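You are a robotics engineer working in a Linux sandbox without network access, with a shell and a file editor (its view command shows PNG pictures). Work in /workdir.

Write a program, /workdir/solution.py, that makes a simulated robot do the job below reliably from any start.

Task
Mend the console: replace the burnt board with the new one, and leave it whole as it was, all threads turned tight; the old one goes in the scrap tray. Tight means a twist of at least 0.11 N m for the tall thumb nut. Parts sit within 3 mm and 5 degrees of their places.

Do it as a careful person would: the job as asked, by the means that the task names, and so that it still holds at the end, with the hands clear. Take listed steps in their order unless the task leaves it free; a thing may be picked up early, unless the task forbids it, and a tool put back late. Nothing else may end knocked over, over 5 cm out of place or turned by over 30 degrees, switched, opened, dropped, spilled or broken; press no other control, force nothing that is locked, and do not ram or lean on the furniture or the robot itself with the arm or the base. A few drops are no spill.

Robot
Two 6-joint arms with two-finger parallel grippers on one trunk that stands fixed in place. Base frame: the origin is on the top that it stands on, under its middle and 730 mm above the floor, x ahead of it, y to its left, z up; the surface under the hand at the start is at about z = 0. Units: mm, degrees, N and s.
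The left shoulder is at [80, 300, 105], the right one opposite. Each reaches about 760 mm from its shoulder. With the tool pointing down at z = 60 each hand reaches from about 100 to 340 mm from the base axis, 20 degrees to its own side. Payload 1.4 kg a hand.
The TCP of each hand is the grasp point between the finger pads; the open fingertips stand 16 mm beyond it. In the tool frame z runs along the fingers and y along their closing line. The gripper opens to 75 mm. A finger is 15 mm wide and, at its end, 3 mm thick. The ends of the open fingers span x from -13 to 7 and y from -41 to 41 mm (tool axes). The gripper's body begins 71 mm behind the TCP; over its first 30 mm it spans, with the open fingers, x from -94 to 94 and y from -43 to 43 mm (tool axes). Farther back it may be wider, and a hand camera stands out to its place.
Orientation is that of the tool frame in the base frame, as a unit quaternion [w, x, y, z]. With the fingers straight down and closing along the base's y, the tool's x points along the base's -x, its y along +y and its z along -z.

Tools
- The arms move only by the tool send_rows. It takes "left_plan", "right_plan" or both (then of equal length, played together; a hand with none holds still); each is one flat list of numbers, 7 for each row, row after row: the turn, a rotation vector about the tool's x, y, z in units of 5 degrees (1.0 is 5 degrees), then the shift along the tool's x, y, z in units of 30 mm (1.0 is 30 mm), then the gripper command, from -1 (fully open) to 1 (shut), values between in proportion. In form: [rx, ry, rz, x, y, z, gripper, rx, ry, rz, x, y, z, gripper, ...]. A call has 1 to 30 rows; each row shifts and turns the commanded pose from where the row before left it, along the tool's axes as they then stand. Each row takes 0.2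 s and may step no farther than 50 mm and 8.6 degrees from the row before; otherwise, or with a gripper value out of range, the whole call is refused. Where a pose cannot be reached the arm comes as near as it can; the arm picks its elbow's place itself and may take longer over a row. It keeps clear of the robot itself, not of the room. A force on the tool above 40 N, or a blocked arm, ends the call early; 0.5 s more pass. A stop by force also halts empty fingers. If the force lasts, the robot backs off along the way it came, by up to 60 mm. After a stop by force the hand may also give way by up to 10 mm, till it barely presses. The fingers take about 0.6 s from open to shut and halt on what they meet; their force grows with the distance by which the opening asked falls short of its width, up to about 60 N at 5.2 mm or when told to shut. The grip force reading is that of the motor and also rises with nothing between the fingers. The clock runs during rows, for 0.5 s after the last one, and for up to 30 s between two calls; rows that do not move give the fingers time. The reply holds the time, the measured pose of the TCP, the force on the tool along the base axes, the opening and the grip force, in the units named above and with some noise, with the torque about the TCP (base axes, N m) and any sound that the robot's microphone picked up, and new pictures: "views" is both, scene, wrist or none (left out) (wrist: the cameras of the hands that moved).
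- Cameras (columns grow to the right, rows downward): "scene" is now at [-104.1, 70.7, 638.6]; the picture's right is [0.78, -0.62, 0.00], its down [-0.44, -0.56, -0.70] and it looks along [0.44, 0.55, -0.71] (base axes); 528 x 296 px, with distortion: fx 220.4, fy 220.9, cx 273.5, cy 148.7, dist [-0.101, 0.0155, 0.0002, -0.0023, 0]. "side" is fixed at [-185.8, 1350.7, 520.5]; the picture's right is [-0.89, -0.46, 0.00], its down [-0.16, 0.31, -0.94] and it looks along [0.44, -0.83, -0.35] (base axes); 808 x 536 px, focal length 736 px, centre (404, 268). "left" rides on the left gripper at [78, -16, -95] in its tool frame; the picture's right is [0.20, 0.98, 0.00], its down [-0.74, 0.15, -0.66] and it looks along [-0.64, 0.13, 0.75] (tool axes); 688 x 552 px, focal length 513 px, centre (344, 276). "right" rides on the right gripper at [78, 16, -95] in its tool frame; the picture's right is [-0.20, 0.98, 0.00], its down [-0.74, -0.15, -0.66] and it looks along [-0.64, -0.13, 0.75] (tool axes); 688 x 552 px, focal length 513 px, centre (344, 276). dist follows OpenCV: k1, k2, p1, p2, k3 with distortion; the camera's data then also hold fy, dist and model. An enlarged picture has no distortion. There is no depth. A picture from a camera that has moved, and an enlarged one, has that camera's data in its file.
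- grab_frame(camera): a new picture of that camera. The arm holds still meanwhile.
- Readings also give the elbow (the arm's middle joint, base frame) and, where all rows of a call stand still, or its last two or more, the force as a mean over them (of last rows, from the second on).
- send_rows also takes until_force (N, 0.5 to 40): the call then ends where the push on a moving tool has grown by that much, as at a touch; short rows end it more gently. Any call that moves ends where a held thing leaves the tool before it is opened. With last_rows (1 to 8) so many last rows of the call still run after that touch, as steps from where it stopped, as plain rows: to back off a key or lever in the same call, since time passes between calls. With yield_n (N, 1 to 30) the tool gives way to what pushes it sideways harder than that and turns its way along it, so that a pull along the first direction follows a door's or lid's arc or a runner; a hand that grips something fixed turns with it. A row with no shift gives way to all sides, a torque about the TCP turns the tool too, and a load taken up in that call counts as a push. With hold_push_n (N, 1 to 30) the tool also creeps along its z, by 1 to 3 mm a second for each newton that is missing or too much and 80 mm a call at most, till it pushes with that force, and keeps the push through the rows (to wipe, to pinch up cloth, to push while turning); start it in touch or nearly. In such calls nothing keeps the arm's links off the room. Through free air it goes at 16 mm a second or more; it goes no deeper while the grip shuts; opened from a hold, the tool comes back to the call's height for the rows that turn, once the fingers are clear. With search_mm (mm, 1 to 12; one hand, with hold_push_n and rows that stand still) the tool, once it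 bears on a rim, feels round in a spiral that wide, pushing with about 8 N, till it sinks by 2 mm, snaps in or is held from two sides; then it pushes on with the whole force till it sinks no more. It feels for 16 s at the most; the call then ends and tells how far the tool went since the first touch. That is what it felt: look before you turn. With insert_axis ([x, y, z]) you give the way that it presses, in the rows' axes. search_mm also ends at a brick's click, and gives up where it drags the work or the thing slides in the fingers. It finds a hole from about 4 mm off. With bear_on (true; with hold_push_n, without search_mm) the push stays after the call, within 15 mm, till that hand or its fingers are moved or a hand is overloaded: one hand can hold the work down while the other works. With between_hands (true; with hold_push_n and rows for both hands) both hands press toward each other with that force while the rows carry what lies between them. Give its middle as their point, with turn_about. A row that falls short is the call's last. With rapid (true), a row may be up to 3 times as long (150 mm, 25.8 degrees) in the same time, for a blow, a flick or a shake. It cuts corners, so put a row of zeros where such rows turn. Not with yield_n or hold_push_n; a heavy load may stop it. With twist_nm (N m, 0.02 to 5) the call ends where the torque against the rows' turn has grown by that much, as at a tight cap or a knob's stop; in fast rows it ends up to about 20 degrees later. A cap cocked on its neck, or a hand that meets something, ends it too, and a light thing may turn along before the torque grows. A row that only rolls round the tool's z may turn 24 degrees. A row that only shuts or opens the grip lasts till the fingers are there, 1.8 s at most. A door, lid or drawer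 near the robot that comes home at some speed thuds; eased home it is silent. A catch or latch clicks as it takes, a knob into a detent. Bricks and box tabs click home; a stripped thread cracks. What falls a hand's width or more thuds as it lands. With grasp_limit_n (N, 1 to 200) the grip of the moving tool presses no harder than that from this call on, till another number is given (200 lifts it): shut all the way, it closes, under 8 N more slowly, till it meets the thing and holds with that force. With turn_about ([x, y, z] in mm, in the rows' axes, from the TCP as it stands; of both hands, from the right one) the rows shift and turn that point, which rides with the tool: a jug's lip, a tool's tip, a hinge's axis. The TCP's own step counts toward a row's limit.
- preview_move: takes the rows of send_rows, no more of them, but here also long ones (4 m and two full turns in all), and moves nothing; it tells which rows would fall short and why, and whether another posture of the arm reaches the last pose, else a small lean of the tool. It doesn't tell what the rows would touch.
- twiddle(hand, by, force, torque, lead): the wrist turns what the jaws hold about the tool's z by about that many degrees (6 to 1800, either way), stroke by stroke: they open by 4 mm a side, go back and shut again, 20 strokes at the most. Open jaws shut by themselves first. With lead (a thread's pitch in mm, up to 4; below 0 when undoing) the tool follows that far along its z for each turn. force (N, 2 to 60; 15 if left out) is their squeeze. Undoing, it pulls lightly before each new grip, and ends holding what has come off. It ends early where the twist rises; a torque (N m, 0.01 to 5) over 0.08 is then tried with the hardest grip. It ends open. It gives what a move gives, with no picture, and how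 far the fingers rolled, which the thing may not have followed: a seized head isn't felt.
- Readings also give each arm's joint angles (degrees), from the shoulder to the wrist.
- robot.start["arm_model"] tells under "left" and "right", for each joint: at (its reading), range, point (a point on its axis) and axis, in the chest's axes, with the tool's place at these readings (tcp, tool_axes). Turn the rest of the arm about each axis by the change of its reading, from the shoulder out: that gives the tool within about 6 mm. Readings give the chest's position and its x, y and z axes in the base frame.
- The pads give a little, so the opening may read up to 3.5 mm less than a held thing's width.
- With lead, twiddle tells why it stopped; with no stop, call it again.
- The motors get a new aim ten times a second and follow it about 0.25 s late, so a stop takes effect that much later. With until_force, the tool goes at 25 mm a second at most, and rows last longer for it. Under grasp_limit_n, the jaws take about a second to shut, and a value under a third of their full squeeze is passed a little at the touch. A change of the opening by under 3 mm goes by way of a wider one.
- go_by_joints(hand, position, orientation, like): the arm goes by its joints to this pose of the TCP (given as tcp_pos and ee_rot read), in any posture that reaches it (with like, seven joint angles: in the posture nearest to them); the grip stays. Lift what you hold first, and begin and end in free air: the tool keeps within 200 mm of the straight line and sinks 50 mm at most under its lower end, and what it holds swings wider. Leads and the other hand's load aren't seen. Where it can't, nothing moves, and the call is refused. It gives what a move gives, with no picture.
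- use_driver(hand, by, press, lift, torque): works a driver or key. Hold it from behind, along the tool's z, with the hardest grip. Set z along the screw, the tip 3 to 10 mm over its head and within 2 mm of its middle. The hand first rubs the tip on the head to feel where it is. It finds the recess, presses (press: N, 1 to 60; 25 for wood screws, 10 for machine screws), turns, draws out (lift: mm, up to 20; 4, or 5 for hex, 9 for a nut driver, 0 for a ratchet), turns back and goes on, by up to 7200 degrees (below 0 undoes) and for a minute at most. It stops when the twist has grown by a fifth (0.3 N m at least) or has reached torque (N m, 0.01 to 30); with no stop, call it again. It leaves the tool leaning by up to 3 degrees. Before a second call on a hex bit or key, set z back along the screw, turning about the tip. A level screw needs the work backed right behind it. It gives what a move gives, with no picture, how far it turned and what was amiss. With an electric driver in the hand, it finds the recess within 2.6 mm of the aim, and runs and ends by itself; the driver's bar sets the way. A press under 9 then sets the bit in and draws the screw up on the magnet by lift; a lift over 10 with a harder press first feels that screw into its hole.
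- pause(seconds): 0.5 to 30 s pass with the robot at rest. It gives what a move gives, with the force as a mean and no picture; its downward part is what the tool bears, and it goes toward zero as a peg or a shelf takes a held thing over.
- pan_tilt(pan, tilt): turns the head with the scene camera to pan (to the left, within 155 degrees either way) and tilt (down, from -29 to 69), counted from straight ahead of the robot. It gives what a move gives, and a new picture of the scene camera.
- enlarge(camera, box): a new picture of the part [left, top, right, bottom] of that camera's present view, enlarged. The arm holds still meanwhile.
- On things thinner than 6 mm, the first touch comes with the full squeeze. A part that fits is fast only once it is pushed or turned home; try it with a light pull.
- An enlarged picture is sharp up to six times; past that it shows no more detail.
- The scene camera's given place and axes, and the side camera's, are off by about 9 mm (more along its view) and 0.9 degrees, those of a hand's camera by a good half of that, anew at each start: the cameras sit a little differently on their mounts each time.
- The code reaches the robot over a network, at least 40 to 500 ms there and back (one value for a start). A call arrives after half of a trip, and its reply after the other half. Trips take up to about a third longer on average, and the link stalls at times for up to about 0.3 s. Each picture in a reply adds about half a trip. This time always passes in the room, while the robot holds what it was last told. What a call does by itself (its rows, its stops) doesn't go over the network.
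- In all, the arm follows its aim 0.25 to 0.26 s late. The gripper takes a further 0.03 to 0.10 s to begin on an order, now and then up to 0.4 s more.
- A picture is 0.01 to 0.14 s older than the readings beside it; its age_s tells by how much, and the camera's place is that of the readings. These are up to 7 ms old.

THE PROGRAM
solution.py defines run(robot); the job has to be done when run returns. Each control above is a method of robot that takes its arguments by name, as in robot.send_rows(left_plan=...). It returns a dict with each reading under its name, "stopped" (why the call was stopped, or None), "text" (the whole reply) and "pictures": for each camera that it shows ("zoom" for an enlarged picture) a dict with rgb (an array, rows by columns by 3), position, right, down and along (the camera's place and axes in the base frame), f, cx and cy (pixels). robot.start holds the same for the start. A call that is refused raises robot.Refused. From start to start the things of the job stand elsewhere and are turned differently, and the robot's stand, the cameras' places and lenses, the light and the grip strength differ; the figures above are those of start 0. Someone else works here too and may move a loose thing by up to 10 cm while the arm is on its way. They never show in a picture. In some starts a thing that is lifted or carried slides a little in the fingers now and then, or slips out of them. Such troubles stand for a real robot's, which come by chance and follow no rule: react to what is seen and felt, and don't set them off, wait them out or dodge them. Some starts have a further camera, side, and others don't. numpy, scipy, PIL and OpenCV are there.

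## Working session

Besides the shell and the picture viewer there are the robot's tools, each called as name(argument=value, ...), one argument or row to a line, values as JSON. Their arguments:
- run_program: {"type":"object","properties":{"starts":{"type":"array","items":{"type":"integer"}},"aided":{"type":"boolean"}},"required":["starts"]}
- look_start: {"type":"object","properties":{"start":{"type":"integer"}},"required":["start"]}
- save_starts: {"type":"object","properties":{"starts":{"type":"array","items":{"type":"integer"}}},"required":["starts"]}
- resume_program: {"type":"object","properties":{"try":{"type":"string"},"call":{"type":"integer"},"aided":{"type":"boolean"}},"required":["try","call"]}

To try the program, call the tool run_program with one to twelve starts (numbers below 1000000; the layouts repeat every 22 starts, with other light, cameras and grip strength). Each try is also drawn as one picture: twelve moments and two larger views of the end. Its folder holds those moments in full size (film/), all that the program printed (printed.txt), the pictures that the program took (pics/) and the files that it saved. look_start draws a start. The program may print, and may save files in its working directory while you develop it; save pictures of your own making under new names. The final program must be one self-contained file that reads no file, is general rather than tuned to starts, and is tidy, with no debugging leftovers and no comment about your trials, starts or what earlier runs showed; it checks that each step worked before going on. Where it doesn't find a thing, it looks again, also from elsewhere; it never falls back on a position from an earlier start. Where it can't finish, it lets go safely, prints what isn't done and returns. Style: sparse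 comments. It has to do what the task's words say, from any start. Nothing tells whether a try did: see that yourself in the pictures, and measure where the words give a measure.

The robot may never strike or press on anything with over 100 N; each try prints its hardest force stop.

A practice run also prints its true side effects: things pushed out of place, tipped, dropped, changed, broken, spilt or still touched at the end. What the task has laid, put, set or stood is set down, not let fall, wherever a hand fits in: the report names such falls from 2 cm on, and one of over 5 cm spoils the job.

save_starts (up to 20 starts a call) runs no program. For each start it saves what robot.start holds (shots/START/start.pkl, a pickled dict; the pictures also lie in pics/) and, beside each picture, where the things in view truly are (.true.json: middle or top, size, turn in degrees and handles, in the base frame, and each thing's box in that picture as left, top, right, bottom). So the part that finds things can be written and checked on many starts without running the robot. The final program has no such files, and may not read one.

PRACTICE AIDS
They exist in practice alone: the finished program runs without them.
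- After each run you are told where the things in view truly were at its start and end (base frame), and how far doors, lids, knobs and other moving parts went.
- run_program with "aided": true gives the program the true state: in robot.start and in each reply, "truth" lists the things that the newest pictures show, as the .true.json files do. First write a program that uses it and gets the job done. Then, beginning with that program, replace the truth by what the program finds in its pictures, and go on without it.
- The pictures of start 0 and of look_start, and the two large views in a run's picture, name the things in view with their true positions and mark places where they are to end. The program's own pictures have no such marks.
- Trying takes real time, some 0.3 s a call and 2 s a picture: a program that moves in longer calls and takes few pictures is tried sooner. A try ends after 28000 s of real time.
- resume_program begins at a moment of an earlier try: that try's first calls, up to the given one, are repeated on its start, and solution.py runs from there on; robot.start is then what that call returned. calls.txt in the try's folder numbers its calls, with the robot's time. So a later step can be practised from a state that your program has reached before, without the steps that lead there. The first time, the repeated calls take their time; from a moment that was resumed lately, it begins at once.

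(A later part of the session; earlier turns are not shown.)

```bash
cd /workdir && wc -l src/*.py tools/* 2>/dev/null; cat tools/build.sh; cat src/00_geo.py src/10_solids.py
```

```text
    57 src/00_geo.py
   113 src/10_solids.py
   277 src/20_view.py
    69 src/30_models.py
   267 src/40_arm.py
   260 src/50_bench.py
   188 src/55_hands.py
   239 src/60_job.py
    98 tools/arm0.py
    41 tools/ba.py
    36 tools/base0.py
    21 tools/base1.py
     5 tools/build.sh
     9 tools/cases.py
    98 tools/dev.py
    91 tools/hooks.py
    28 tools/kin.py
     3 tools/lg
    14 tools/pics.py
    29 tools/plan.py
    19 tools/plot.py
    15 tools/refit.py
    15 tools/reg_hand.py
    19 tools/reg_head.py
     6 tools/s0.py
    13 tools/sheet.py
     8 tools/truth.py
    42 tools/vias.py
     5 tools/zooms.py
  2085 total
#!/bin/bash
# build.sh final | dev [first last statefile]
cd /workdir; cat src/*.py > solution.py
if [ "$1" != final ]; then cat tools/hooks.py >> solution.py; echo "FIRST,LAST,STATE=${2:-0},${3:-99},'${4:+/workdir/runs/$4/state$2.pkl}'" >> solution.py; fi
python3 -m py_compile solution.py
from contextlib import suppress

import cv2
import numpy as np
from scipy.linalg import eigvalsh
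from scipy.ndimage import distance_transform_edt
from scipy.spatial import ConvexHull
from scipy.spatial.transform import Rotation

inv = np.linalg.inv
norm = np.linalg.norm
DOWN = np.diag([-1.0, 1.0, -1.0, 1.0])


def twist(v):
    """Transform from a shift (mm) and a rotation vector (degrees)."""
    T = np.eye(4)
    T[:3, :3] = Rotation.from_rotvec(np.radians(v[3:])).as_matrix()
    T[:3, 3] = v[:3]
    return T


def untwist(T):
    return np.r_[T[:3, 3], np.degrees(Rotation.from_matrix(T[:3, :3]).as_rotvec())]


def at(x=0.0, y=0.0, z=0.0, yaw=0.0):
    return twist(np.array([x, y, z, 0, 0, yaw], float))


def apply(T, points):
    return np.asarray(points, float) @ T[:3, :3].T + T[:3, 3]


def gap_between(A, B):
    """Shift and turn, in base axes, that lead from pose A to pose B."""
    return np.r_[B[:3, 3] - A[:3, 3], untwist(B @ inv(A))[3:]]


def yaw_of(T):
    return np.degrees(np.arctan2(T[1, 0], T[0, 0]))


def tilt_of(T):
    return np.degrees(np.arccos(np.clip(T[2, 2], -1, 1)))


def wrap(angle):
    return (angle + 180) % 360 - 180


def level(T):
    return at(*T[:3, 3], yaw_of(T))


def lattice(*ranges):
    return np.stack(np.meshgrid(*ranges, indexing='ij'), -1).reshape(-1, len(ranges))


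# Shapes and colours

# Red, green, blue; the least and the most light that it is seen in; the white that its sheen may add
COLOURS = {
    'mat': (72, 95, 117, 0.2, 1.25, 0), 'wood': (195, 160, 115, 0.25, 1.25, 0), 'green': (42, 110, 60, 0.1, 1.25, 40),
    'red': (165, 48, 41, 0.15, 1.25, 35), 'cream': (225, 210, 185, 0.25, 1.25, 0), 'orange': (235, 122, 69, 0.4, 1.25, 0),
    'yellow': (243, 200, 36, 0.12, 1.1, 45), 'amber': (170, 128, 34, 0.12, 2.4, 42), 'dark': (58, 56, 55, 0.1, 1.25, 0),
    'blue': (35, 45, 105, 0.3, 1.25, 0), 'navy': (40, 42, 66, 0.4, 1.25, 0), 'grey': (110, 104, 98, 0.55, 1.25, 0),
    'brown': (70, 48, 28, 0.25, 1.25, 0), 'ochre': (190, 125, 55, 0.25, 1.25, 0),
}
NAMES = list(COLOURS)
TO_FEATURES = np.array([[0.15, 0.15, 0.15], [0.707, 0, -0.707], [-0.408, 0.816, -0.408]], np.float32)
FEATURE_STEPS = np.arange(0.8, 2.55, 0.05), np.arange(-1.2, 2.4, 0.03), np.arange(-1.1, 1.2, 0.03)


def features(rgb):
    """A damped log brightness and two log colour ratios."""
    return np.log(np.asarray(rgb, np.float32) + 6) @ TO_FEATURES.T


def likeness_table():
    """How like each colour each point of a grid over the features is."""
    grid, costs = np.float32(lattice(*FEATURE_STEPS)), []
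    for *rgb, least, most, sheen in COLOURS.values():
        light, white = lattice(np.geomspace(least, most, 9), np.unique(np.linspace(-0.6, 1, 7) * sheen)).T[..., None]
        shades = features(np.minimum(light * (rgb + white), 255))
        costs.append(((shades ** 2).sum(1)[:, None] - 2 * shades @ grid.T).min(0) + (grid ** 2).sum(1))
    return np.exp((0.75 * np.min(costs, 0) - costs) / 0.025)


PALETTE = features([c[:3] for c in COLOURS.values()])
LIKENESS = likeness_table()


class Solid:
    """A convex body between two rings of corners."""

    def __init__(self, low, high, colour, edged=True):
        corners = np.r_[low, high]
        self.planes = np.unique(ConvexHull(corners).equations.round(6), axis=0)
        self.middle = corners.mean(0)
        self.radius = norm(corners - self.middle, axis=1).max()
        self.colour, self.corners = NAMES.index(colour), corners
        self.edges = []
        if edged:
            self.edges = [*zip(high, np.roll(high, 1, 0))]
            if norm(high[0] - low[0]) > 0.5:
                self.edges += [*zip(low, high), *zip(low, np.roll(low, 1, 0))]


def ring(x0, x1, y0, y1, z, r=0.0):
    if not r:
        return np.array([[x1, y1, z], [x0, y1, z], [x0, y0, z], [x1, y0, z]], float)
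    centres = ring(x0 + r, x1 - r, y0 + r, y1 - r, z)
    angles = np.radians(np.arange(4)[:, None] * 90 + np.linspace(0, 90, 5 if r > 4 else 3))
    return (centres[:, None] + r * np.stack([np.cos(angles), np.sin(angles), 0 * angles], 2)).reshape(-1, 3)


def circle(x, y, r, z):
    angles = np.radians(np.arange(0, 360, 15 if r > 3 else 30))
    r *= 1.006 if r > 3 else 1.023
    return np.c_[x + r * np.cos(angles), y + r * np.sin(angles), 0 * angles + z]


def box(x0, x1, y0, y1, z0, z1, colour, r=0.0, edged=True):
    return Solid(ring(x0, x1, y0, y1, z0, r), ring(x0, x1, y0, y1, z1, r), colour, edged)


def disc(x, y, r, z0, z1, colour, edged=True):
    return Solid(circle(x, y, r, z0), circle(x, y, r, z1), colour, edged)


class Shape:
    """Solids, the first of which gives the main colour, with points along their edges; period: the turn after which it looks alike."""

    def __init__(self, solids, spacing=2.0, period=360):
        self.solids, self.period = solids, period
        self.corners = np.concatenate([s.corners for s in solids])
        samples = []
        for index, solid in enumerate(solids):
            for a, b in solid.edges:
                length = norm(b - a)
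                if length > 0.05:
                    n = max(1, round(length / spacing))
                    along = (np.arange(n)[:, None] + 0.5) / n
                    samples.append(np.c_[a + along * (b - a), np.tile([*(b - a) / length, index], (n, 1))])
        samples = np.concatenate(samples)
        self.points, self.tangents, self.owners = samples[:, :3], samples[:, 3:6], samples[:, 6].astype(int)


def cast(rays, placed):
    """First hits of unit rays from the camera on (shape, pose in the camera) pairs."""
    n = len(rays)
    depth, normal = np.full(n, 1e6), np.zeros((n, 3))
    colour, item, owner = np.full((3, n), -1)
    for number, (shape, pose) in enumerate(placed):
        eye, ways = inv(pose)[:3, 3], rays @ pose[:3, :3]
        for index, solid in enumerate(shape.solids):
            offset = solid.middle - eye
            near = np.flatnonzero((ways @ offset) ** 2 > offset @ offset - solid.radius ** 2)
            if not len(near):
                continue
            slope = ways[near] @ solid.planes[:, :3].T + 1e-12
            reach = -(solid.planes[:, :3] @ eye + solid.planes[:, 3]) / slope
            entries = np.where(slope < 0, reach, -1e9)
            entry = entries.max(1)
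            hit = (entry < np.where(slope > 0, reach, 1e9).min(1)) & (entry > 0) & (entry < depth[near])
            near = near[hit]
            depth[near], colour[near], item[near], owner[near] = entry[hit], solid.colour, number, index
            normal[near] = solid.planes[entries[hit].argmax(1), :3] @ pose[:3, :3].T
    return depth, normal, colour, item, owner
```

```bash
cd /workdir && cat src/20_view.py src/30_models.py
```

```text
# Seeing

def camera_pose(picture):
    T = np.eye(4)
    T[:3, :3] = Rotation.from_matrix(np.c_[picture['right'], picture['down'], picture['along']]).as_matrix()
    T[:3, 3] = picture['position']
    return T


class View:
    """One picture, white-balanced on the mat, with the camera's pose in the base frame."""

    def __init__(self, picture, pose=None):
        self.rgb, self.f = picture['rgb'], picture['f']
        self.centre = np.array([picture['cx'], picture['cy']]) - 0.5
        self.size = np.array(self.rgb.shape[1::-1])
        self.pose = camera_pose(picture) if pose is None else pose
        self.features = cv2.GaussianBlur(features(self.rgb), (0, 0), 0.9)
        self.light = cv2.GaussianBlur(np.float32(self.rgb / 255) ** 2.2, (0, 0), 0.7)
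        self.hidden = np.zeros(self.rgb.shape[:2], bool)
        self.likeness = self.classify()
        self.ground = np.argmax([self.blurred(name, 25) for name in NAMES[:4]], 0).ravel()

    def classify(self):
        flat = self.features.reshape(-1, 3)
        mat = flat[(flat[:, 0] > 1.75) & (flat[:, 1] < -0.1) & (abs(flat[:, 2] - 0.03) < 0.12)]
        tint = np.median(mat, 0) - PALETTE[0] if len(mat) > 0.02 * len(flat) else np.array([0, 0.05, 0])
        index = [np.rint((f - steps[0]) / (steps[1] - steps[0])).astype(int) for f, steps in zip((flat - tint * [0, 1, 1]).T, FEATURE_STEPS)]
        return LIKENESS[:, np.ravel_multi_index(index, [len(steps) for steps in FEATURE_STEPS], mode='clip')]

    def blurred(self, name, width):
        return cv2.blur(self.likeness[NAMES.index(name)].reshape(self.hidden.shape), (width, width))

    def hide(self, shape, pose, margin=4):
        cover = np.zeros(self.hidden.shape, np.uint8)
        for solid in shape.solids:
            outline = np.clip(self.project(apply(pose, solid.corners)), -9000, 9000).astype(np.int32)
            cv2.fillConvexPoly(cover, cv2.convexHull(outline), 1)
        self.hidden = self.hidden | (cv2.dilate(cover, np.ones((2 * margin + 1,) * 2)) > 0)

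    def project(self, points):
        return points[..., :2] / np.maximum(points[..., 2:], 1) * self.f + self.centre

    def rays(self, pixels):
        rays = np.c_[(pixels - self.centre) / self.f, np.ones(len(pixels))]
        return rays / norm(rays, axis=1)[:, None]

    def on_level(self, pixels, z):
        ways = self.rays(pixels) @ self.pose[:3, :3].T
        return self.pose[:3, 3] + ways * (z - self.pose[2, 3]) / np.minimum(ways[:, 2:], -0.01)

    def place(self, pixels):
        """Flat pixel numbers, and whether the picture shows the room there."""
        x, y = pixels[..., 0] + 0.5, pixels[..., 1] + 0.5
        inside = (x > 2) & (x < self.size[0] - 2) & (y > 2) & (y < self.size[1] - 2)
        number = (y.astype(int) * self.size[0] + x.astype(int)) * inside
        return number, inside & ~self.hidden.ravel()[number]

    def shows(self, pixels):
        return self.place(pixels)[1]


class Probes:
    """Points on and around the first placed shape, in its frame, with the colours expected there."""

    def __init__(self, view, placed, most=40):
        shape, pose = placed[0]
        pixels = np.clip(view.project(apply(pose, shape.corners)), -60, view.size + 60)
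        low, high = pixels.min(0), pixels.max(0)
        cell = max(np.sqrt(np.prod(high - low)) / 26, 0.7)
        xs, ys = (np.arange(a - 3.3 * cell, b + 3.3 * cell, cell) for a, b in zip(low, high))
        rays = view.rays(lattice(xs, ys))
        depth, _, colour, item, _ = cast(rays, placed)
        away, (i, j) = distance_transform_edt((item != 0).reshape(len(xs), -1), return_indices=True)
        depth = np.where(item < 0, depth[(i * len(ys) + j).ravel()], depth)
        index, weights = [], []
        for kind in np.unique(colour):
            group = np.flatnonzero((colour == kind) & (away.ravel() < 3.1))
            if len(group):
                index.append(group[np.linspace(0, len(group) - 1, min(most, len(group))).astype(int)])
                weights.append(np.full(len(index[-1]), len(group) ** 0.6 / len(index[-1])))
        index, weights = np.concatenate(index), np.concatenate(weights)
        self.view, self.weights = view, weights / weights.sum()
        self.points = apply(inv(pose), rays[index] * np.minimum(depth[index], 3000)[:, None])
        self.around = colour[index] < 0
        self.colours = np.where(self.around, shape.solids[0].colour, colour[index])

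    def score(self, points):
        """From 0 to 1 for each set of the points, given in the camera; unseen ones count as 0.4."""
        number, shown = self.view.place(self.view.project(points))
        like = self.view.likeness[self.colours, number]
        return np.where(shown, np.where(self.around, 1 - like, like), 0.4) @ self.weights


def along_with(placed, pose):
    change = pose @ inv(placed[0][1])
    return [(shape, change @ old) for shape, old in placed]


def sweep(view, placed, reach, count=4):
    """The best few poses within reach (mm) of the given one, in its own plane."""
    shape, pose = placed[0]
    size = np.ptp(shape.corners[:, :2], axis=0).mean()
    step = size / 11
    shifts = lattice(*[np.arange(-(reach // step), reach // step + 1) * step] * 2, [0.0])
    middles = view.project(apply(pose, shifts))
    number, shown = view.place(middles)
    width = int(size * view.f / pose[2, 3]) + 1
    likely = view.blurred(NAMES[shape.solids[0].colour], width).ravel()[number] > 0.12
    shifts = shifts[np.where(shown, likely, ((middles > -width / 2) & (middles < view.size + width / 2)).all(1))]
    if not len(shifts):
        return []
    yaws = 15 * (np.arange(np.ceil(shape.period / 15)) - shape.period // 30)
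    moves = (shifts @ pose[:3, :3].T)[:, None].astype(np.float32)
    scores = []
    for yaw in yaws:
        turned = pose @ at(yaw=yaw)
        probes = Probes(view, along_with(placed, turned), 16)
        scores.append(probes.score(apply(turned, probes.points).astype(np.float32) + moves))
    scores, found = np.array(scores), []
    for _ in range(count):
        i, j = np.unravel_index(scores.argmax(), scores.shape)
        if scores[i, j] > 0.42:
            found.append(pose @ at(*shifts[j], yaws[i]))
        scores[np.ix_(abs(wrap(yaws - yaws[i])) < 50, norm(shifts - shifts[j], axis=1) < 0.4 * size)] = 0
    return found


def fit_colours(view, placed, spread):
    """Improves the first shape's pose by sampling; spread says how far it may be off, along its own axes."""
    random, start = np.random.default_rng(0), placed[0][1]
    mean, variance = np.zeros(6), np.eye(6)
    for _ in range(2):
        probes = Probes(view, along_with(placed, start @ twist(mean * spread)))
        for _ in range(5):
            trials = random.multivariate_normal(mean, variance, 300)
            moves = trials * spread
            points = probes.points @ Rotation.from_rotvec(-np.radians(moves[:, 3:])).as_matrix() + moves[:, None, :3]
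            scores = probes.score(apply(start, points))
            best = np.argsort(0.004 * (trials ** 2).sum(1) - scores)[:30]
            mean, variance = trials[best].mean(0), 1.3 * np.cov(trials[best].T) + 0.1 * variance
    return start @ twist(mean * spread), scores[best].mean()


def visible_edges(view, placed):
    """The first shape's edge points that the view should show, each with the colour step across it."""
    shape, pose = placed[0]
    points = apply(pose, shape.points)
    pixels = view.project(points)
    ahead = view.project(points + 0.1 * shape.tangents @ pose[:3, :3].T) - pixels
    keep = np.flatnonzero(view.shows(pixels) & (norm(ahead, axis=1) > 1e-4))
    across = (ahead[keep] / norm(ahead[keep], axis=1)[:, None])[:, ::-1] * [1, -1]
    sides = np.r_[pixels[keep] + 1.5 * across, pixels[keep] - 1.5 * across]
    depth, normal, colour, item, owner = (a.reshape(2, len(keep), *a.shape[1:]) for a in cast(view.rays(sides), placed))
    colour = np.where(item < 0, view.ground[view.place(pixels[keep])[0]], colour)
    beyond = depth - norm(points[keep], axis=1)
    own = ((item == 0) & (owner == shape.owners[keep]) & (abs(beyond) < 3)).any(0) & (beyond > -3).all(0)
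    up = np.where(item < 0, 1, normal @ view.pose[2, :3])
    shaded = PALETTE[colour] + np.log(0.5 + 0.5 * np.clip(up, 0, 1))[..., None] * [0.45, 0, 0]
    crease = (colour[0] == colour[1]) & ((normal[0] * normal[1]).sum(1) < 0.5) & (colour[0] != NAMES.index('dark'))
    good = own & ((colour[0] != colour[1]) | crease)
    step = np.where(crease[:, None], 0, shaded[0] - shaded[1])
    return keep[good], across[good], step[good]


def sample(image, pixels):
    x, y = pixels.reshape(len(pixels), -1, 2).astype(np.float32).transpose(2, 0, 1)
    return cv2.remap(image, x, y, cv2.INTER_LINEAR, borderMode=cv2.BORDER_REPLICATE).reshape(*pixels.shape[:-1], 3)


def find_edges(view, pixels, across, step, reach):
    """The three strongest fitting edges along each normal: offsets (px) and strengths."""
    offsets = np.arange(-reach - 2, reach + 3)
    line = pixels[:, None] + offsets[:, None] * across[:, None]
    profile = sample(view.features, line)
    slope = profile[:, 2:] - profile[:, :-2]
    size = norm(step, axis=1)[:, None]
    coloured = np.einsum('nsc,nc->ns', slope, step) / np.maximum(size, 0.3) ** 2
    score = np.where(size > 0, coloured, abs(slope[..., 0]) / 0.4)
    left, mid, right = score[:, :-2], score[:, 1:-1], score[:, 2:]
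    peaks = np.where((mid > left) & (mid >= right) & (mid > 0.07) & view.shows(line[:, 2:-2]), mid, 0)
    best = np.argsort(-peaks, 1)[:, :3]
    found, window = offsets[2:-2][best], np.arange(-3, 4)
    for _ in range(2):  # blur moves an edge unless it is measured in linear light
        light = sample(view.light, pixels[:, None, None] + (found[..., None] + window)[..., None] * across[:, None, None])
        rise = np.einsum('nksc,nkc->nks', np.diff(light, axis=2), light[:, :, -2] - light[:, :, 1]).clip(0) ** 2
        found = found + rise @ (window[1:] - 0.5) / (rise.sum(2) + 1e-20)
    return found, np.minimum(np.take_along_axis(peaks, best, 1), 0.35) / 0.35


def pixel_jacobian(view, pose, points):
    """Pixels per mm and degree of a small motion in the points' own frame."""
    x, y, z = apply(pose, points).T
    lens = np.array([[z ** 0, 0 * z, -x / z], [0 * z, z ** 0, -y / z]]).transpose(2, 0, 1)
    shift = view.f / z[:, None, None] * lens @ pose[:3, :3]
    return np.concatenate([shift, np.radians(np.cross(points[:, None], shift))], 2)


def fit_edges(view, placed, spread, expected=None, reaches=(12, 6, 3)):
    """Sharpens the first shape's pose; gives it with the share of its edges that were met, in the worst direction."""
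    shape, pose = placed[0]
    expected = pose if expected is None else expected
    stiffness = np.diag(1 / np.square(spread, dtype=float))
    for reach in reaches:
        index, across, step = visible_edges(view, along_with(placed, pose))
        if len(index) < 12:
            return pose, 0.0
        points = shape.points[index]
        origin = view.project(apply(pose, points))
        offsets, strengths = find_edges(view, origin, across, step, reach)
        for scale in np.geomspace(0.6 * reach, max(0.8, 0.2 * reach), 6):
            misses = offsets - ((view.project(apply(pose, points)) - origin) * across).sum(1)[:, None]
            weights = strengths / (1 + (misses / scale) ** 2) ** 2
            pick = np.arange(len(index)), weights.argmax(1)
            miss, weight = misses[pick], weights[pick] * 0.3 / scale
            J = np.einsum('nk,nkj->nj', across, pixel_jacobian(view, pose, points))
            pull = J.T * weight @ miss - stiffness @ untwist(inv(expected) @ pose)
            pose = pose @ twist(np.linalg.solve(J.T * weight @ J + stiffness, pull))
    met = (abs(miss) < 1.3) & (strengths[pick] > 0)
    flat = J[:, :2] / (norm(J[:, :3], axis=1)[:, None] + 1e-6)
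    shares = eigvalsh(flat[met].T @ flat[met], flat.T @ flat + np.eye(2))
    return pose, shares.min()


def locate(view, placed, spread, reach=0):
    """The first shape's pose near the given one, or within reach of it and turned any way; None if it isn't there."""
    guess = placed[0][1]

    def starts():
        yield guess, guess
        rough = fit_colours(view, placed, spread)[0]
        yield rough, guess
        for far in sweep(view, placed, reach) if reach else []:
            yield fit_colours(view, along_with(placed, far), spread)[0], far
        for way in np.radians(np.arange(0, 720, 45)):
            yield rough @ at(*spread[:2] * [np.cos(way), np.sin(way)] * (1 + way // 6.28)), guess

    best, best_share = None, 0.5
    for count, (start, expected) in enumerate(starts()):
        pose, share = fit_edges(view, along_with(placed, start), spread, expected)
        if share > best_share:
            probes = Probes(view, along_with(placed, pose))
            if probes.score(apply(pose, probes.points)) > 0.45:
                best, best_share = pose, share
        if count and best_share > 0.75:
            break
    return best, best_share


def locate_tray(view, guess):
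    """The pose whose outline takes in most red and least else, even if little of it shows."""
    span = np.arange(-220, 221, 5.0)
    cells = lattice(span, span, [0.0])
    number, shown = view.place(view.project(apply(inv(view.pose), cells + guess[:3, 3] + [0, 0, 11])))
    red = (shown * (2 * view.blurred('red', 5).ravel()[number] - 1)).reshape(len(span), -1)
    best, best_score = None, 70
    for turn in range(-90, 90, 6):
        outline = np.float64((abs(apply(at(yaw=-yaw_of(guess) - turn), cells)[:, :2]) < [66, 51]).all(1))
        scores = cv2.filter2D(red, -1, outline.reshape(red.shape), borderType=cv2.BORDER_CONSTANT).ravel()
        scores -= 0.15 * norm(cells, axis=1) + 0.15 * abs(turn)
        if scores.max() > best_score:
            best, best_score = inv(view.pose) @ at(*cells[scores.argmax()]) @ guess @ at(yaw=turn), scores.max()
    return best


def locate_fingers(view, fingers, nominal):
    """The tool's pose in its own camera, from a picture of the open fingers."""
    index, across, step = visible_edges(view, [(fingers, nominal)])
    light = cv2.GaussianBlur(view.features[..., 0], (0, 0), 2.5)
    slope = np.dstack([cv2.Sobel(light, -1, 1, 0), cv2.Sobel(light, -1, 0, 1)]) / 8
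    shifts = lattice(np.arange(-12, 12.1, 0.8), np.arange(-12, 12.1, 0.8), np.arange(-21, 21.1, 1.5))
    pixels = view.project(apply(nominal, fingers.points[index]) + shifts[:, None])
    x, y = np.clip(pixels, 0, view.size - 1).round().astype(int).T
    scores = np.clip((slope[y, x] * (across * np.sign(step[:, :1]))[:, None]).sum(2), -0.005, 0.015).mean(0)
    return fit_edges(view, [(fingers, at(*shifts[scores.argmax()]) @ nominal)], [5, 5, 5, 0.35, 0.35, 0.35], reaches=(10, 6, 3, 2))


# What the things look like, each in its own frame with z = 0 at its foot

def finger_shape(gap):
    sections = [(16, -5.3, 0, 2.8), (-10.3, -26.8, 0.45, 7.4), (-46, -61, 3.25, 22.3),
                (-53, -67, 3.3, 25), (-70, -70, 3.3, 27)]
    solids = []
    for side in (-1, 1):
        rings = [ring(back, 7, side * (gap / 2 + inner), side * (gap / 2 + outer), z) for z, back, inner, outer in sections]
        solids += [Solid(rings[k + 1], rings[k], 'dark', edged=k < 2) for k in range(4)]
    return Shape(solids)


def base_shape():
    floor = 8.3
    rims = [ring(-95 + d, 95 - d, -68 + d, 68 - d, z, 11.2 - d) for z in (floor, 24) for d in (0, 3.1)]
    solids = [box(-95, 95, -68, 68, 0, floor - 0.15, 'dark', 11.2), box(-93, 93, -66, 66, 1, floor, 'green', 11, edged=False)]
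    for k in range(len(rims[0])):
        low, high = (np.array([out[k - 1], out[k], ins[k], ins[k - 1]]) for out, ins in (rims[:2], rims[2:]))
        solids.append(Solid(low, high, 'dark'))
    for s in (-1, 1):
        solids += [box(s * 50, s * 76, t * 62.5, t * 64.8, floor, 28.8, 'dark') for t in (-1, 1)]
        solids += [box(s * 89.4, s * 91.8, -6, 6, floor, 28.8, 'dark'),
                   box(-38, 38, 24 + s * 7.5, 24 + s * 10.7, floor, 22.1, 'dark'),
                   box(s * 38.3, s * 41.6, 18, 30, floor, 22.1, 'dark')]
    solids += [box(-38.5, 38.5, 16.5, 31.5, floor, 12.2, 'dark', edged=False), box(-31, 31, 23, 25, 12.2, 12.22, 'amber'),
               box(-46, -27.7, -46.1, -40.7, floor, 13.9, 'cream', edged=False), disc(-18, -28, 2.1, 14, 22, 'grey', edged=False)]
    solids += [disc(x, y, 4, 13.98, 14, 'amber') for x, y in ((-18, -28), (-62, -14), (-62, -42))]
    chips = [(-69, -54.8, 39.6, 48.6), (54.9, 66.1, 44.1, 51.9), (22, 39, -31, -13),
             (55.9, 69.1, -16.5, -7.4), (55.9, 69.1, -38.6, -29.5), (21.8, 31.1, -51.5, -44.5)]
    return Shape(solids + [box(*chip, floor, floor + 0.02, 'dark') for chip in chips])


def shell_shape():
    return Shape([box(-95, 95, -68, 68, 0, 20, 'cream', 11.5), box(-50.3, 50.3, 7.9, 40.1, 20, 33.8, 'dark'),
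                  disc(62.3, -38.3, 9.2, 20, 20.02, 'orange')])


def cartridge_shape():
    def on_front(outline, depth, colour):
        flat = outline[:, [0, 2, 1]]
        return Solid(flat - [0, 7, 0], flat - [0, 7 + depth, 0], colour)
    return Shape([box(-38, 38, -7, 7, 0, 78, 'red', 1.4), on_front(ring(-31.9, 31.9, 47.4, 74.8, 0), 0.03, 'navy'),
                  on_front(circle(-20.5, 61.3, 8.6, 0), 0.06, 'yellow')], period=180)


def board_shape(burnt):
    solids = [box(-30, 30, -20, 20, 1.58, 1.6, 'amber', 2.2),
              box(-26, -6, -14, 6, 1.6, 15.5, 'brown' if burnt else 'yellow', 1.2),
              box(-26.2, -5.8, -7, -1, 1.6, 15.6, 'dark'),
              box(-29.95, 29.95, -19.95, 19.95, 0, 1.58, 'dark', 2.2, edged=False)]
    for side in (-1, 1):
        sound = side > 0 or not burnt
        solids += [disc(2, 11 * side, 4.2, 1.6, 12.1, 'blue' if sound else 'dark', sound),
                   disc(2, 11 * side, 3.35, 12.1, 12.12, 'grey', sound),
                   box(14.8, 21.2, 14 * side - 1.9, 14 * side + 1.9, 1.6, 1.64, 'dark', edged=sound)]
    if burnt:
        solids.append(disc(8, -7, 12, 1.6, 1.61, 'brown', edged=False))
    return Shape(solids, 1.5)


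def nut_shape():
    return Shape([disc(0, 0, 9.16, 21.98, 22, 'amber'), disc(0, 0, 9.15, 13, 21.98, 'amber', edged=False),
                  disc(0, 0, 6, 0, 13, 'amber'), disc(0, 0, 2.27, 22, 22.02, 'dark')], 1, period=1)


def tray_shape():
    return Shape([Solid(ring(-63, 63, -47, 47, 0, 11), ring(-65, 65, -50, 50, 22, 12), 'red')], 3, period=180)
```

```bash
cd /workdir && cat src/40_arm.py; cat tools/hooks.py
```

```text
# Moving

JOINTS = [0, 1, 3, 4, 5, 6]
FRICTION = np.array([0.3, 1.0, 0.85, 0.7, 0.45, 0.55])
MOUNTS = {'left': [78.1, -16.4, -94.5, -34.31, -28.0, 74.72], 'right': [78.1, 16.4, -94.5, -29.46, -36.24, 96.82]}
UP = np.array([0, 0, 1.0])


class Trouble(Exception):
    pass


def raised(T, height):
    return at(z=height) @ T


class Arm:
    """One soft arm. Its aim runs ahead of each joint by a learnt lead, and its readings are bent to match what it sees."""

    def __init__(self, robot, hand):
        self.robot, self.hand = robot, hand
        model = robot.start['arm_model'][hand]
        chest = np.array(robot.start['chest position'])
        self.zero = np.array(model['at'])[JOINTS]
        self.range = np.array(model['range'])[JOINTS].T
        self.points = np.array(model['point'])[JOINTS] + chest
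        self.axes = np.array(model['axis'])[JOINTS]
        self.axes /= norm(self.axes, axis=1)[:, None]
        self.flange = at(*model['tcp'] + chest)
        self.flange[:3, :3] = Rotation.from_matrix(np.array(model['tool_axes']).T).as_matrix()
        self.leads = np.array([FRICTION, -FRICTION])
        self.bend, self.bend_doubt = np.zeros(3), 3.0
        self.opening, self.squeeze, self.sound = 75.0, 200, ''
        self.held = self.in_hand = self.mount = None
        self.note(robot.start)
        self.aim = self.q

    def fk(self, q, jacobian=False):
        T, axes, points = np.eye(4), [], []
        turns = Rotation.from_rotvec(self.axes * np.radians(q - self.zero)[:, None]).as_matrix()
        for point, axis, turn in zip(self.points, self.axes, turns):
            axes.append(T[:3, :3] @ axis)
            points.append(apply(T, point))
            step = np.eye(4)
            step[:3, :3], step[:3, 3] = turn, point - turn @ point
            T = T @ step
        T = T @ self.flange
        if jacobian:
            return T, np.c_[np.radians(np.cross(axes, T[:3, 3] - np.array(points))), axes].T
        return T

    def ik(self, T, seed):
        """Joint angles for a reading; out of reach, the tool leans rather than falls short."""
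        low, high = self.range + [[2], [-2]]
        q, weight = np.clip(seed, low, high), np.array([1, 1, 1, 0.3, 0.3, 0.3])
        for _ in range(40):
            now, J = self.fk(q, True)
            J, error = J * weight[:, None], gap_between(now, T) * weight
            free = np.ones(6, bool)
            for _ in range(2):
                step = np.linalg.solve((J * free).T @ (J * free) + 1e-3 * np.eye(6), (J * free).T @ error)
                free &= ~(((q <= low) & (step < 0)) | ((q >= high) & (step > 0)))
            q = np.clip(q + step * min(1, 15 / max(abs(step).max(), 1e-9)), low, high)
            if abs(step).max() < 0.003:
                break
        return q

    def polar(self, T):
        x, y = T[:2, 3] - self.points[0, :2]
        return np.hypot(x, y), np.degrees(np.arctan2(y, x))

    def around(self, radius, bearing, z, roll=0):
        return at(*self.points[0, :2], z, bearing) @ at(radius, yaw=roll) @ DOWN

    def bent(self, T, sign=1):
        turn = twist(np.r_[0, 0, 0, sign * apply(at(yaw=self.polar(T)[1]), self.bend)])
        return at(*T[:3, 3]) @ turn @ at(*-T[:3, 3]) @ T

    def level_by(self, pose):
        """Takes the tilt out of the readings that makes this level thing look askew."""
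        error = np.degrees(np.cross(pose[:3, 2], UP))
        self.bend = self.bend + apply(at(yaw=-self.polar(self.reading)[1]), error)

    @property
    def tool(self):
        return self.bent(self.reading)

    def roll(self, T):
        return wrap(yaw_of(T @ DOWN) - self.polar(T)[1])

    def posture(self, T):
        return self.ik(self.bent(T, -1), np.array([-self.polar(T)[1], 15, 95, 65, 90, self.roll(T)]))

    def reaches(self, T, lift=25):
        radius, bearing = self.polar(T)
        if not 125 < radius < 500 or abs(bearing) > 110 or abs(self.roll(T)) > 112:
            return False
        if norm(gap_between(self.bent(self.fk(self.posture(raised(T, lift)))), raised(T, lift))) > 1:
            return False
        if radius > 175:
            return True
        way = np.linspace(self.aim, self.posture(T), 10)
        return 'body' not in self.robot.preview_move(**self.plan(map(self.row, way, way[1:])))['text']

    def note(self, reply):
        w, x, y, z = reply[self.hand + '_ee_rot']
        self.reading = at(*reply[self.hand + '_tcp_pos'])
        self.reading[:3, :3] = Rotation.from_quat([x, y, z, w]).as_matrix()
        q = np.array(reply[self.hand + '_joint angles'])[JOINTS]
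        now, J = self.fk(q, True)
        self.q = q + np.linalg.solve(J.T @ J + 0.3 * np.eye(6), J.T @ gap_between(now, self.reading))
        self.gap = reply[self.hand + '_finger_gap']
        self.force = np.array(reply.get(self.hand + '_mean force', reply[self.hand + '_ft_force']))
        self.torque = reply[self.hand + '_moment'][2]
        self.sound = reply.get('heard') or self.sound

    def reset(self, q):
        """Puts the robot's aim where this program takes it to be."""
        T = self.fk(q)
        x, y, z, w = Rotation.from_matrix(T[:3, :3]).as_quat().tolist()
        self.note(self.robot.go_by_joints(hand=self.hand, position=T[:3, 3].tolist(), orientation=[w, x, y, z],
                                          like=np.insert(q, 2, 0).tolist()))
        self.aim = q

    def calibrate(self):
        """Finds out from the sight of the fingers how the hand's camera is mounted."""
        nominal, best = inv(twist(np.array(MOUNTS[self.hand]))), 0.5
        for radius in (300, 250, 200):
            self.reset(self.posture(self.around(radius, self.polar(self.reading)[1], 150)))
            pose, share = locate_fingers(View(self.picture()), finger_shape(self.gap), nominal)
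            if share > best:
                best, self.mount = share, inv(pose)
            if best > 0.85:
                break
        if self.mount is None:
            raise Trouble(f'the {self.hand} camera does not show the fingers')

    def picture(self):
        return self.robot.grab_frame(camera=self.hand)['pictures'][self.hand]

    def look(self):
        view = View(self.picture(), self.tool @ self.mount)
        view.hide(finger_shape(self.gap), inv(self.mount))
        view.hidden[-40:] = True
        return view

    def outline(self):
        """Points on the hand and its load, in the tool's frame."""
        points = [finger_shape(max(self.gap, self.opening)).corners, lattice(np.linspace(-94, 94, 9), [-43, 0, 43], [-71])]
        if self.held:
            points.append(apply(self.in_hand, self.held.bulk))
        return np.concatenate(points)

    def row(self, start, end):
        step = untwist(inv(self.fk(start)) @ self.fk(end))
        return np.r_[step[3:] / 5, step[:3] / 30, 1 - self.opening / 37.5]

    def plan(self, rows):
        return {self.hand + '_plan': np.ravel(list(rows)).tolist()}

    def play(self, aims, rapid=False, **options):
        """Sends joint aims as rows; tells whether a stop on torque ended them."""
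        aims, stopped = list(np.clip(aims, self.range[0] + 0.3, self.range[1] - 0.3)), None
        while aims and not stopped:
            rows = []
            while aims and len(rows) < 30:
                aim = aims.pop(0)
                while norm(self.row(self.aim, aim)[:6].reshape(2, 3), axis=1).max() > (4.8 if rapid else 1.6):
                    aims.insert(0, aim)
                    aim = (self.aim + aim) / 2
                rows.append(self.row(self.aim, aim))
                self.aim = aim
            reply = self.robot.send_rows(**self.plan(rows), views='none', rapid=rapid, **options)
            self.note(reply)
            stopped = reply['stopped']
            if stopped or 'out of reach' in reply['text']:
                self.resume()
        if self.held and self.gap < self.held.width - 5:
            thing, self.held = self.held, None
            thing.pose, thing.seated, thing.lost = self.tool @ self.in_hand, False, True
            raise Trouble(f'the {thing.name} has slipped from the fingers')
        if stopped and 'torque' not in stopped:
            raise Trouble(stopped)
        return bool(stopped)

    def resume(self):
        for rise in (0, 10, 30):
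            with suppress(self.robot.Refused):
                return self.reset(self.ik(raised(self.reading, rise), self.q) + self.leads.mean(0))
        self.aim = self.q

    def follow(self, path, learn=0.7, rest=0, **options):
        """Runs through joint angles, leading each joint by its friction."""
        there, way, aims = self.q, np.zeros(6), []
        aim = np.clip(self.aim, self.q + self.leads[1], self.q + self.leads[0])
        for q in path:
            up, down = q > there + 0.06, q < there - 0.06
            aim = np.select([up, down], q + self.leads, aim)
            there, way = np.where(up | down, q, there), np.select([up, down], [1, -1], way)
            aims.append(aim)
        if len(aims) == 1:
            aims.insert(0, (self.aim + aim) / 2)
        stopped = self.play(aims + [aim] * rest, **options)
        self.lesson = np.clip(there - self.q, -0.8, 0.8) * np.where([way > 0, way < 0], 1, 0.4 * abs(way))
        self.learn(learn)
        return stopped

    def learn(self, share):
        leads = self.leads + share * self.lesson
        self.leads = np.clip(leads.mean(0), -1, 1) + np.clip((leads[0] - leads[1]) / 2, 0.5 * FRICTION, 1.4 * FRICTION) * [[1], [-1]]

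    def line(self, poses, step=30, turn=6.5):
        """Joint angles through the poses: straight over short ways, else swinging round the shoulder at an even height."""
        path, start = [], self.q
        for end in map(self.posture, poses):
            A, B = self.fk(start), self.fk(end)
            shift, swing = B[:3, 3] - A[:3, 3], end - start
            turning = max(norm(gap_between(A, B)[3:]), abs(swing[5] - swing[0]))
            count = int(max(norm(shift) / step, turning / turn)) + 1
            axes = slice(0, 3) if norm(shift[:2]) < 60 else slice(2, 3)
            for share in np.arange(1, count + 1) / count:
                T = self.fk(start + share * swing)
                T[axes, 3] = (A[:3, 3] + share * shift)[axes]
                path.append(self.ik(T, start + share * swing))
            start = end
        return path

    def go(self, *poses, step=30, **options):
        self.follow(self.line(poses, step), **options)

    def settle(self, T, within=1.0, tries=4):
        goal = self.posture(T)
        for _ in range(tries):
            error = gap_between(self.reading, self.fk(goal))
            if norm(error[:2]) < within and abs(error[2]) < 2 * within and norm(error[3:]) < within:
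                return
            self.follow([goal])

    def grip(self, opening, squeeze=None):
        options = {}
        if squeeze and squeeze != self.squeeze:
            self.squeeze = options['grasp_limit_n'] = squeeze
        self.opening = opening
        self.play([self.aim] * 2, **options)

    def relax(self):
        self.play([self.q + self.leads.mean(0)] * 2)

    def push(self, depth, step=3):
        """Aims below (above, if negative) where the tool is, and so presses with about 0.8 N for each mm it is kept from."""
        T = self.tool
        self.follow(self.line([raised(T, -depth)], step), learn=0, rest=3)
        return T[2, 3] - self.tool[2, 3]

    def touch(self, T, beyond=8, step=3):
        """Sinks toward a pose until something bears the tool; tells how far above the pose that is, or None."""
        height = self.tool[2, 3] - T[2, 3]
        while height > -beyond:
            height -= step
            self.follow([self.posture(raised(T, height))], learn=0, rest=2)
            above = self.tool[2, 3] - T[2, 3]
            if above - height > 2.5 and self.force[2] > 2.5:
                return above
            self.learn(0.5 * (self.force[2] < 2))
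        return None


# ---- dev hooks
import pickle, sys, os, traceback
np.set_printoptions(precision=1, suppress=True, linewidth=220)
CALLS=[0]; NOW=[0.0]; LOG=[]; SHOT=[0]
def say(*a): print(f'{NOW[0]:6.1f} c{CALLS[0]}',*a,file=open('log.txt','a'))
class Spy:
    def __init__(s,robot): s.__dict__['r']=robot
    def __getattr__(s,k):
        f=getattr(s.r,k)
        if k in('start','Refused'): return f
        def g(**kw):
            try: r=f(**kw)
            except Exception as e: say('EXC',k,e); raise
            CALLS[0]+=1; NOW[0]=r.get('t',NOW[0])
            if r.get('truth') and r.get('pictures'):
                say('      truth',*[f"{t['name'].split()[-1][:5]}{np.array(t['centre']).round(1).tolist()}{t.get('yaw',0):.0f}" for t in r['truth'] if 'centre' in t and t['name'].split()[-1] in('nut','base','board')])
            odd={a:v for a,v in r.items() if not(a.startswith(('left_','right_','chest','head','left joints','right joints','stopped in')) or a in('t','text','truth','pictures')) and v}
            if odd: say('  !',k,odd)
            return r
        return g
def wrapm(cls,name,show):
    f=getattr(cls,name)
    def g(self,*a,**k):
        r=f(self,*a,**k); show(self,r,*a,**k); return r
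    setattr(cls,name,g)
def P(T): return None if T is None else np.r_[T[:3,3],yaw_of(T)]
def TP(T): return np.r_[T[:3,3],yaw_of(T@DOWN),(T@DOWN)[:2,2]*57.3]
_follow=Arm.follow
def follow(self,path,**k):
    _follow(self,path,**k); e=gap_between(self.fk(path[-1]),self.reading)
    LOG.append(dict(t=NOW[0],call=CALLS[0],aim=self.aim.copy(),q=self.q.copy(),goal=path[-1],force=self.force,torque=self.torque,gap=self.gap,tool=self.tool,leads=self.leads.copy()))
    say('    mv',sys._getframe(1).f_code.co_name,len(path),TP(self.tool),'err',e,'F',self.force,'M',self.torque,'gap',self.gap)
Arm.follow=follow
wrapm(Arm,'grip',lambda s,r,*a,**k:say('   grip',a,s.gap,TP(s.tool)))
wrapm(Arm,'touch',lambda s,r,*a,**k:say('   touch',r))
wrapm(Arm,'home',lambda s,r:say(' mount',untwist(inv(twist(np.array(MOUNTS[s.hand])))@s.mount)))
def draw(view,placed,tag):
    im=(255*(view.rgb/255.)**.7).astype(np.uint8).copy(); shape,pose=placed[0]
    idx,ac,st=visible_edges(view,placed)
    if len(idx):
        px=view.project(apply(pose,shape.points[idx])); o,w=find_edges(view,px,ac,st,3); ok=((abs(o)<1.3)&(w>0)).any(1)
        for p,k in zip(px,ok): cv2.circle(im,tuple(np.round(p*8).astype(int).tolist()),7,(0,255,0) if k else (255,0,255),-1,cv2.LINE_AA,3)
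    cv2.putText(im,tag,(5,im.shape[0]-10),0,.7,(255,255,0),2); os.makedirs('fit',exist_ok=True)
    cv2.imwrite(f'fit/{SHOT[0]:03d}.jpg',im[:,:,::-1]); SHOT[0]+=1
JOB=[None]
def nm(shape): return next((t.name for t in JOB[0].things if t.shape is shape),'?')
_locate=locate
def locate(view,placed,spread,reach=0):
    pose,share=_locate(view,placed,spread,reach); n=nm(placed[0][0])
    say(f'  fit#{SHOT[0]}',n,'NONE' if pose is None else f'{share:.2f} {untwist(inv(placed[0][1])@pose)}')
    os.makedirs('fit',exist_ok=True)
    pickle.dump(dict(jpg=cv2.imencode('.png',view.rgb)[1],f=view.f,centre=view.centre,pose=view.pose,hidden=np.packbits(view.hidden),placed=[(nm(s),p) for s,p in placed],spread=spread,reach=reach,found=pose,share=share,call=CALLS[0]),open(f'fit/{SHOT[0]:03d}.pkl','wb'))
    draw(view,placed if pose is None else along_with(placed,pose),f'{SHOT[0]} c{CALLS[0]} {n} '+('NONE' if pose is None else f'{share:.2f}'))
    return pose,share
def _spot(s,r,view,thing):
    say('  spot',thing.name,P(r[0]),round(r[1],2))
wrapm(Bench,'spot_in',_spot)
wrapm(Bench,'see',lambda s,r,arm,thing,*a,**k:say('  see',thing.name,P(thing.pose),None if r is None else round(r,1),'bend',arm.bend[:2]))
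wrapm(Bench,'watch',lambda s,r,arm,*a:say('  WATCH off',s.off_seat(arm),'tip',apply(inv(s.seat_of(arm.held))@arm.tool@arm.in_hand,np.array([20.,0,0]))-[20,0,0],'inhand',untwist(arm.in_hand@arm.held.grasp(0))))
wrapm(Repair,'misfit',lambda s,r,arm,t:say('  MISFIT',t.name,r))
wrapm(Bench,'free_spot',lambda s,r,thing,*a:say(' spot for',thing.name,P(r)))
_steps=Repair.steps
def steps(self):
    JOB[0]=self; out=[]
    for k,(name,f) in enumerate(_steps(self)):
        def g(k=k,name=name,f=f):
            say('STEP',k,name); save(self,k)
            try: f()
            finally: pickle.dump(LOG,open('log.pkl','wb'))
        if FIRST<=k<=LAST: out.append((name,g))
    return out
Repair.steps=steps
def save(job,k):
    arms={a.hand:{x:(v.name if isinstance(v,Thing) else v) for x,v in a.__dict__.items() if x!='robot'} for a in (job.left,job.right)}
    th={t.name:{x:v for x,v in t.__dict__.items() if x in('pose','seated','spot','seat')} for t in job.things}
    rest={x:v for x,v in job.__dict__.items() if not isinstance(v,(Arm,Thing,Spy)) and x!='things'}
    pickle.dump((arms,th,rest,CALLS[0],{x:job.robot.start[x] for x in job.robot.start if x!='truth'}),open(f'state{k}.pkl','wb'))
_run=run
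def run(robot):
    spy=Spy(robot)
    if STATE:
        arms,th,rest,CALLS[0],st=pickle.load(open(STATE,'rb')); spy.__dict__['start']=st; _init=Repair.__init__
        def init(job,r):
            _init(job,r); job.__dict__.update(rest)
            for t in job.things: t.__dict__.update(th[t.name])
            for a in (job.left,job.right):
                a.__dict__.update(arms[a.hand]); a.held=next((t for t in job.things if t.name==a.held),None)
        Repair.__init__=init
    _run(spy); say('END')
```

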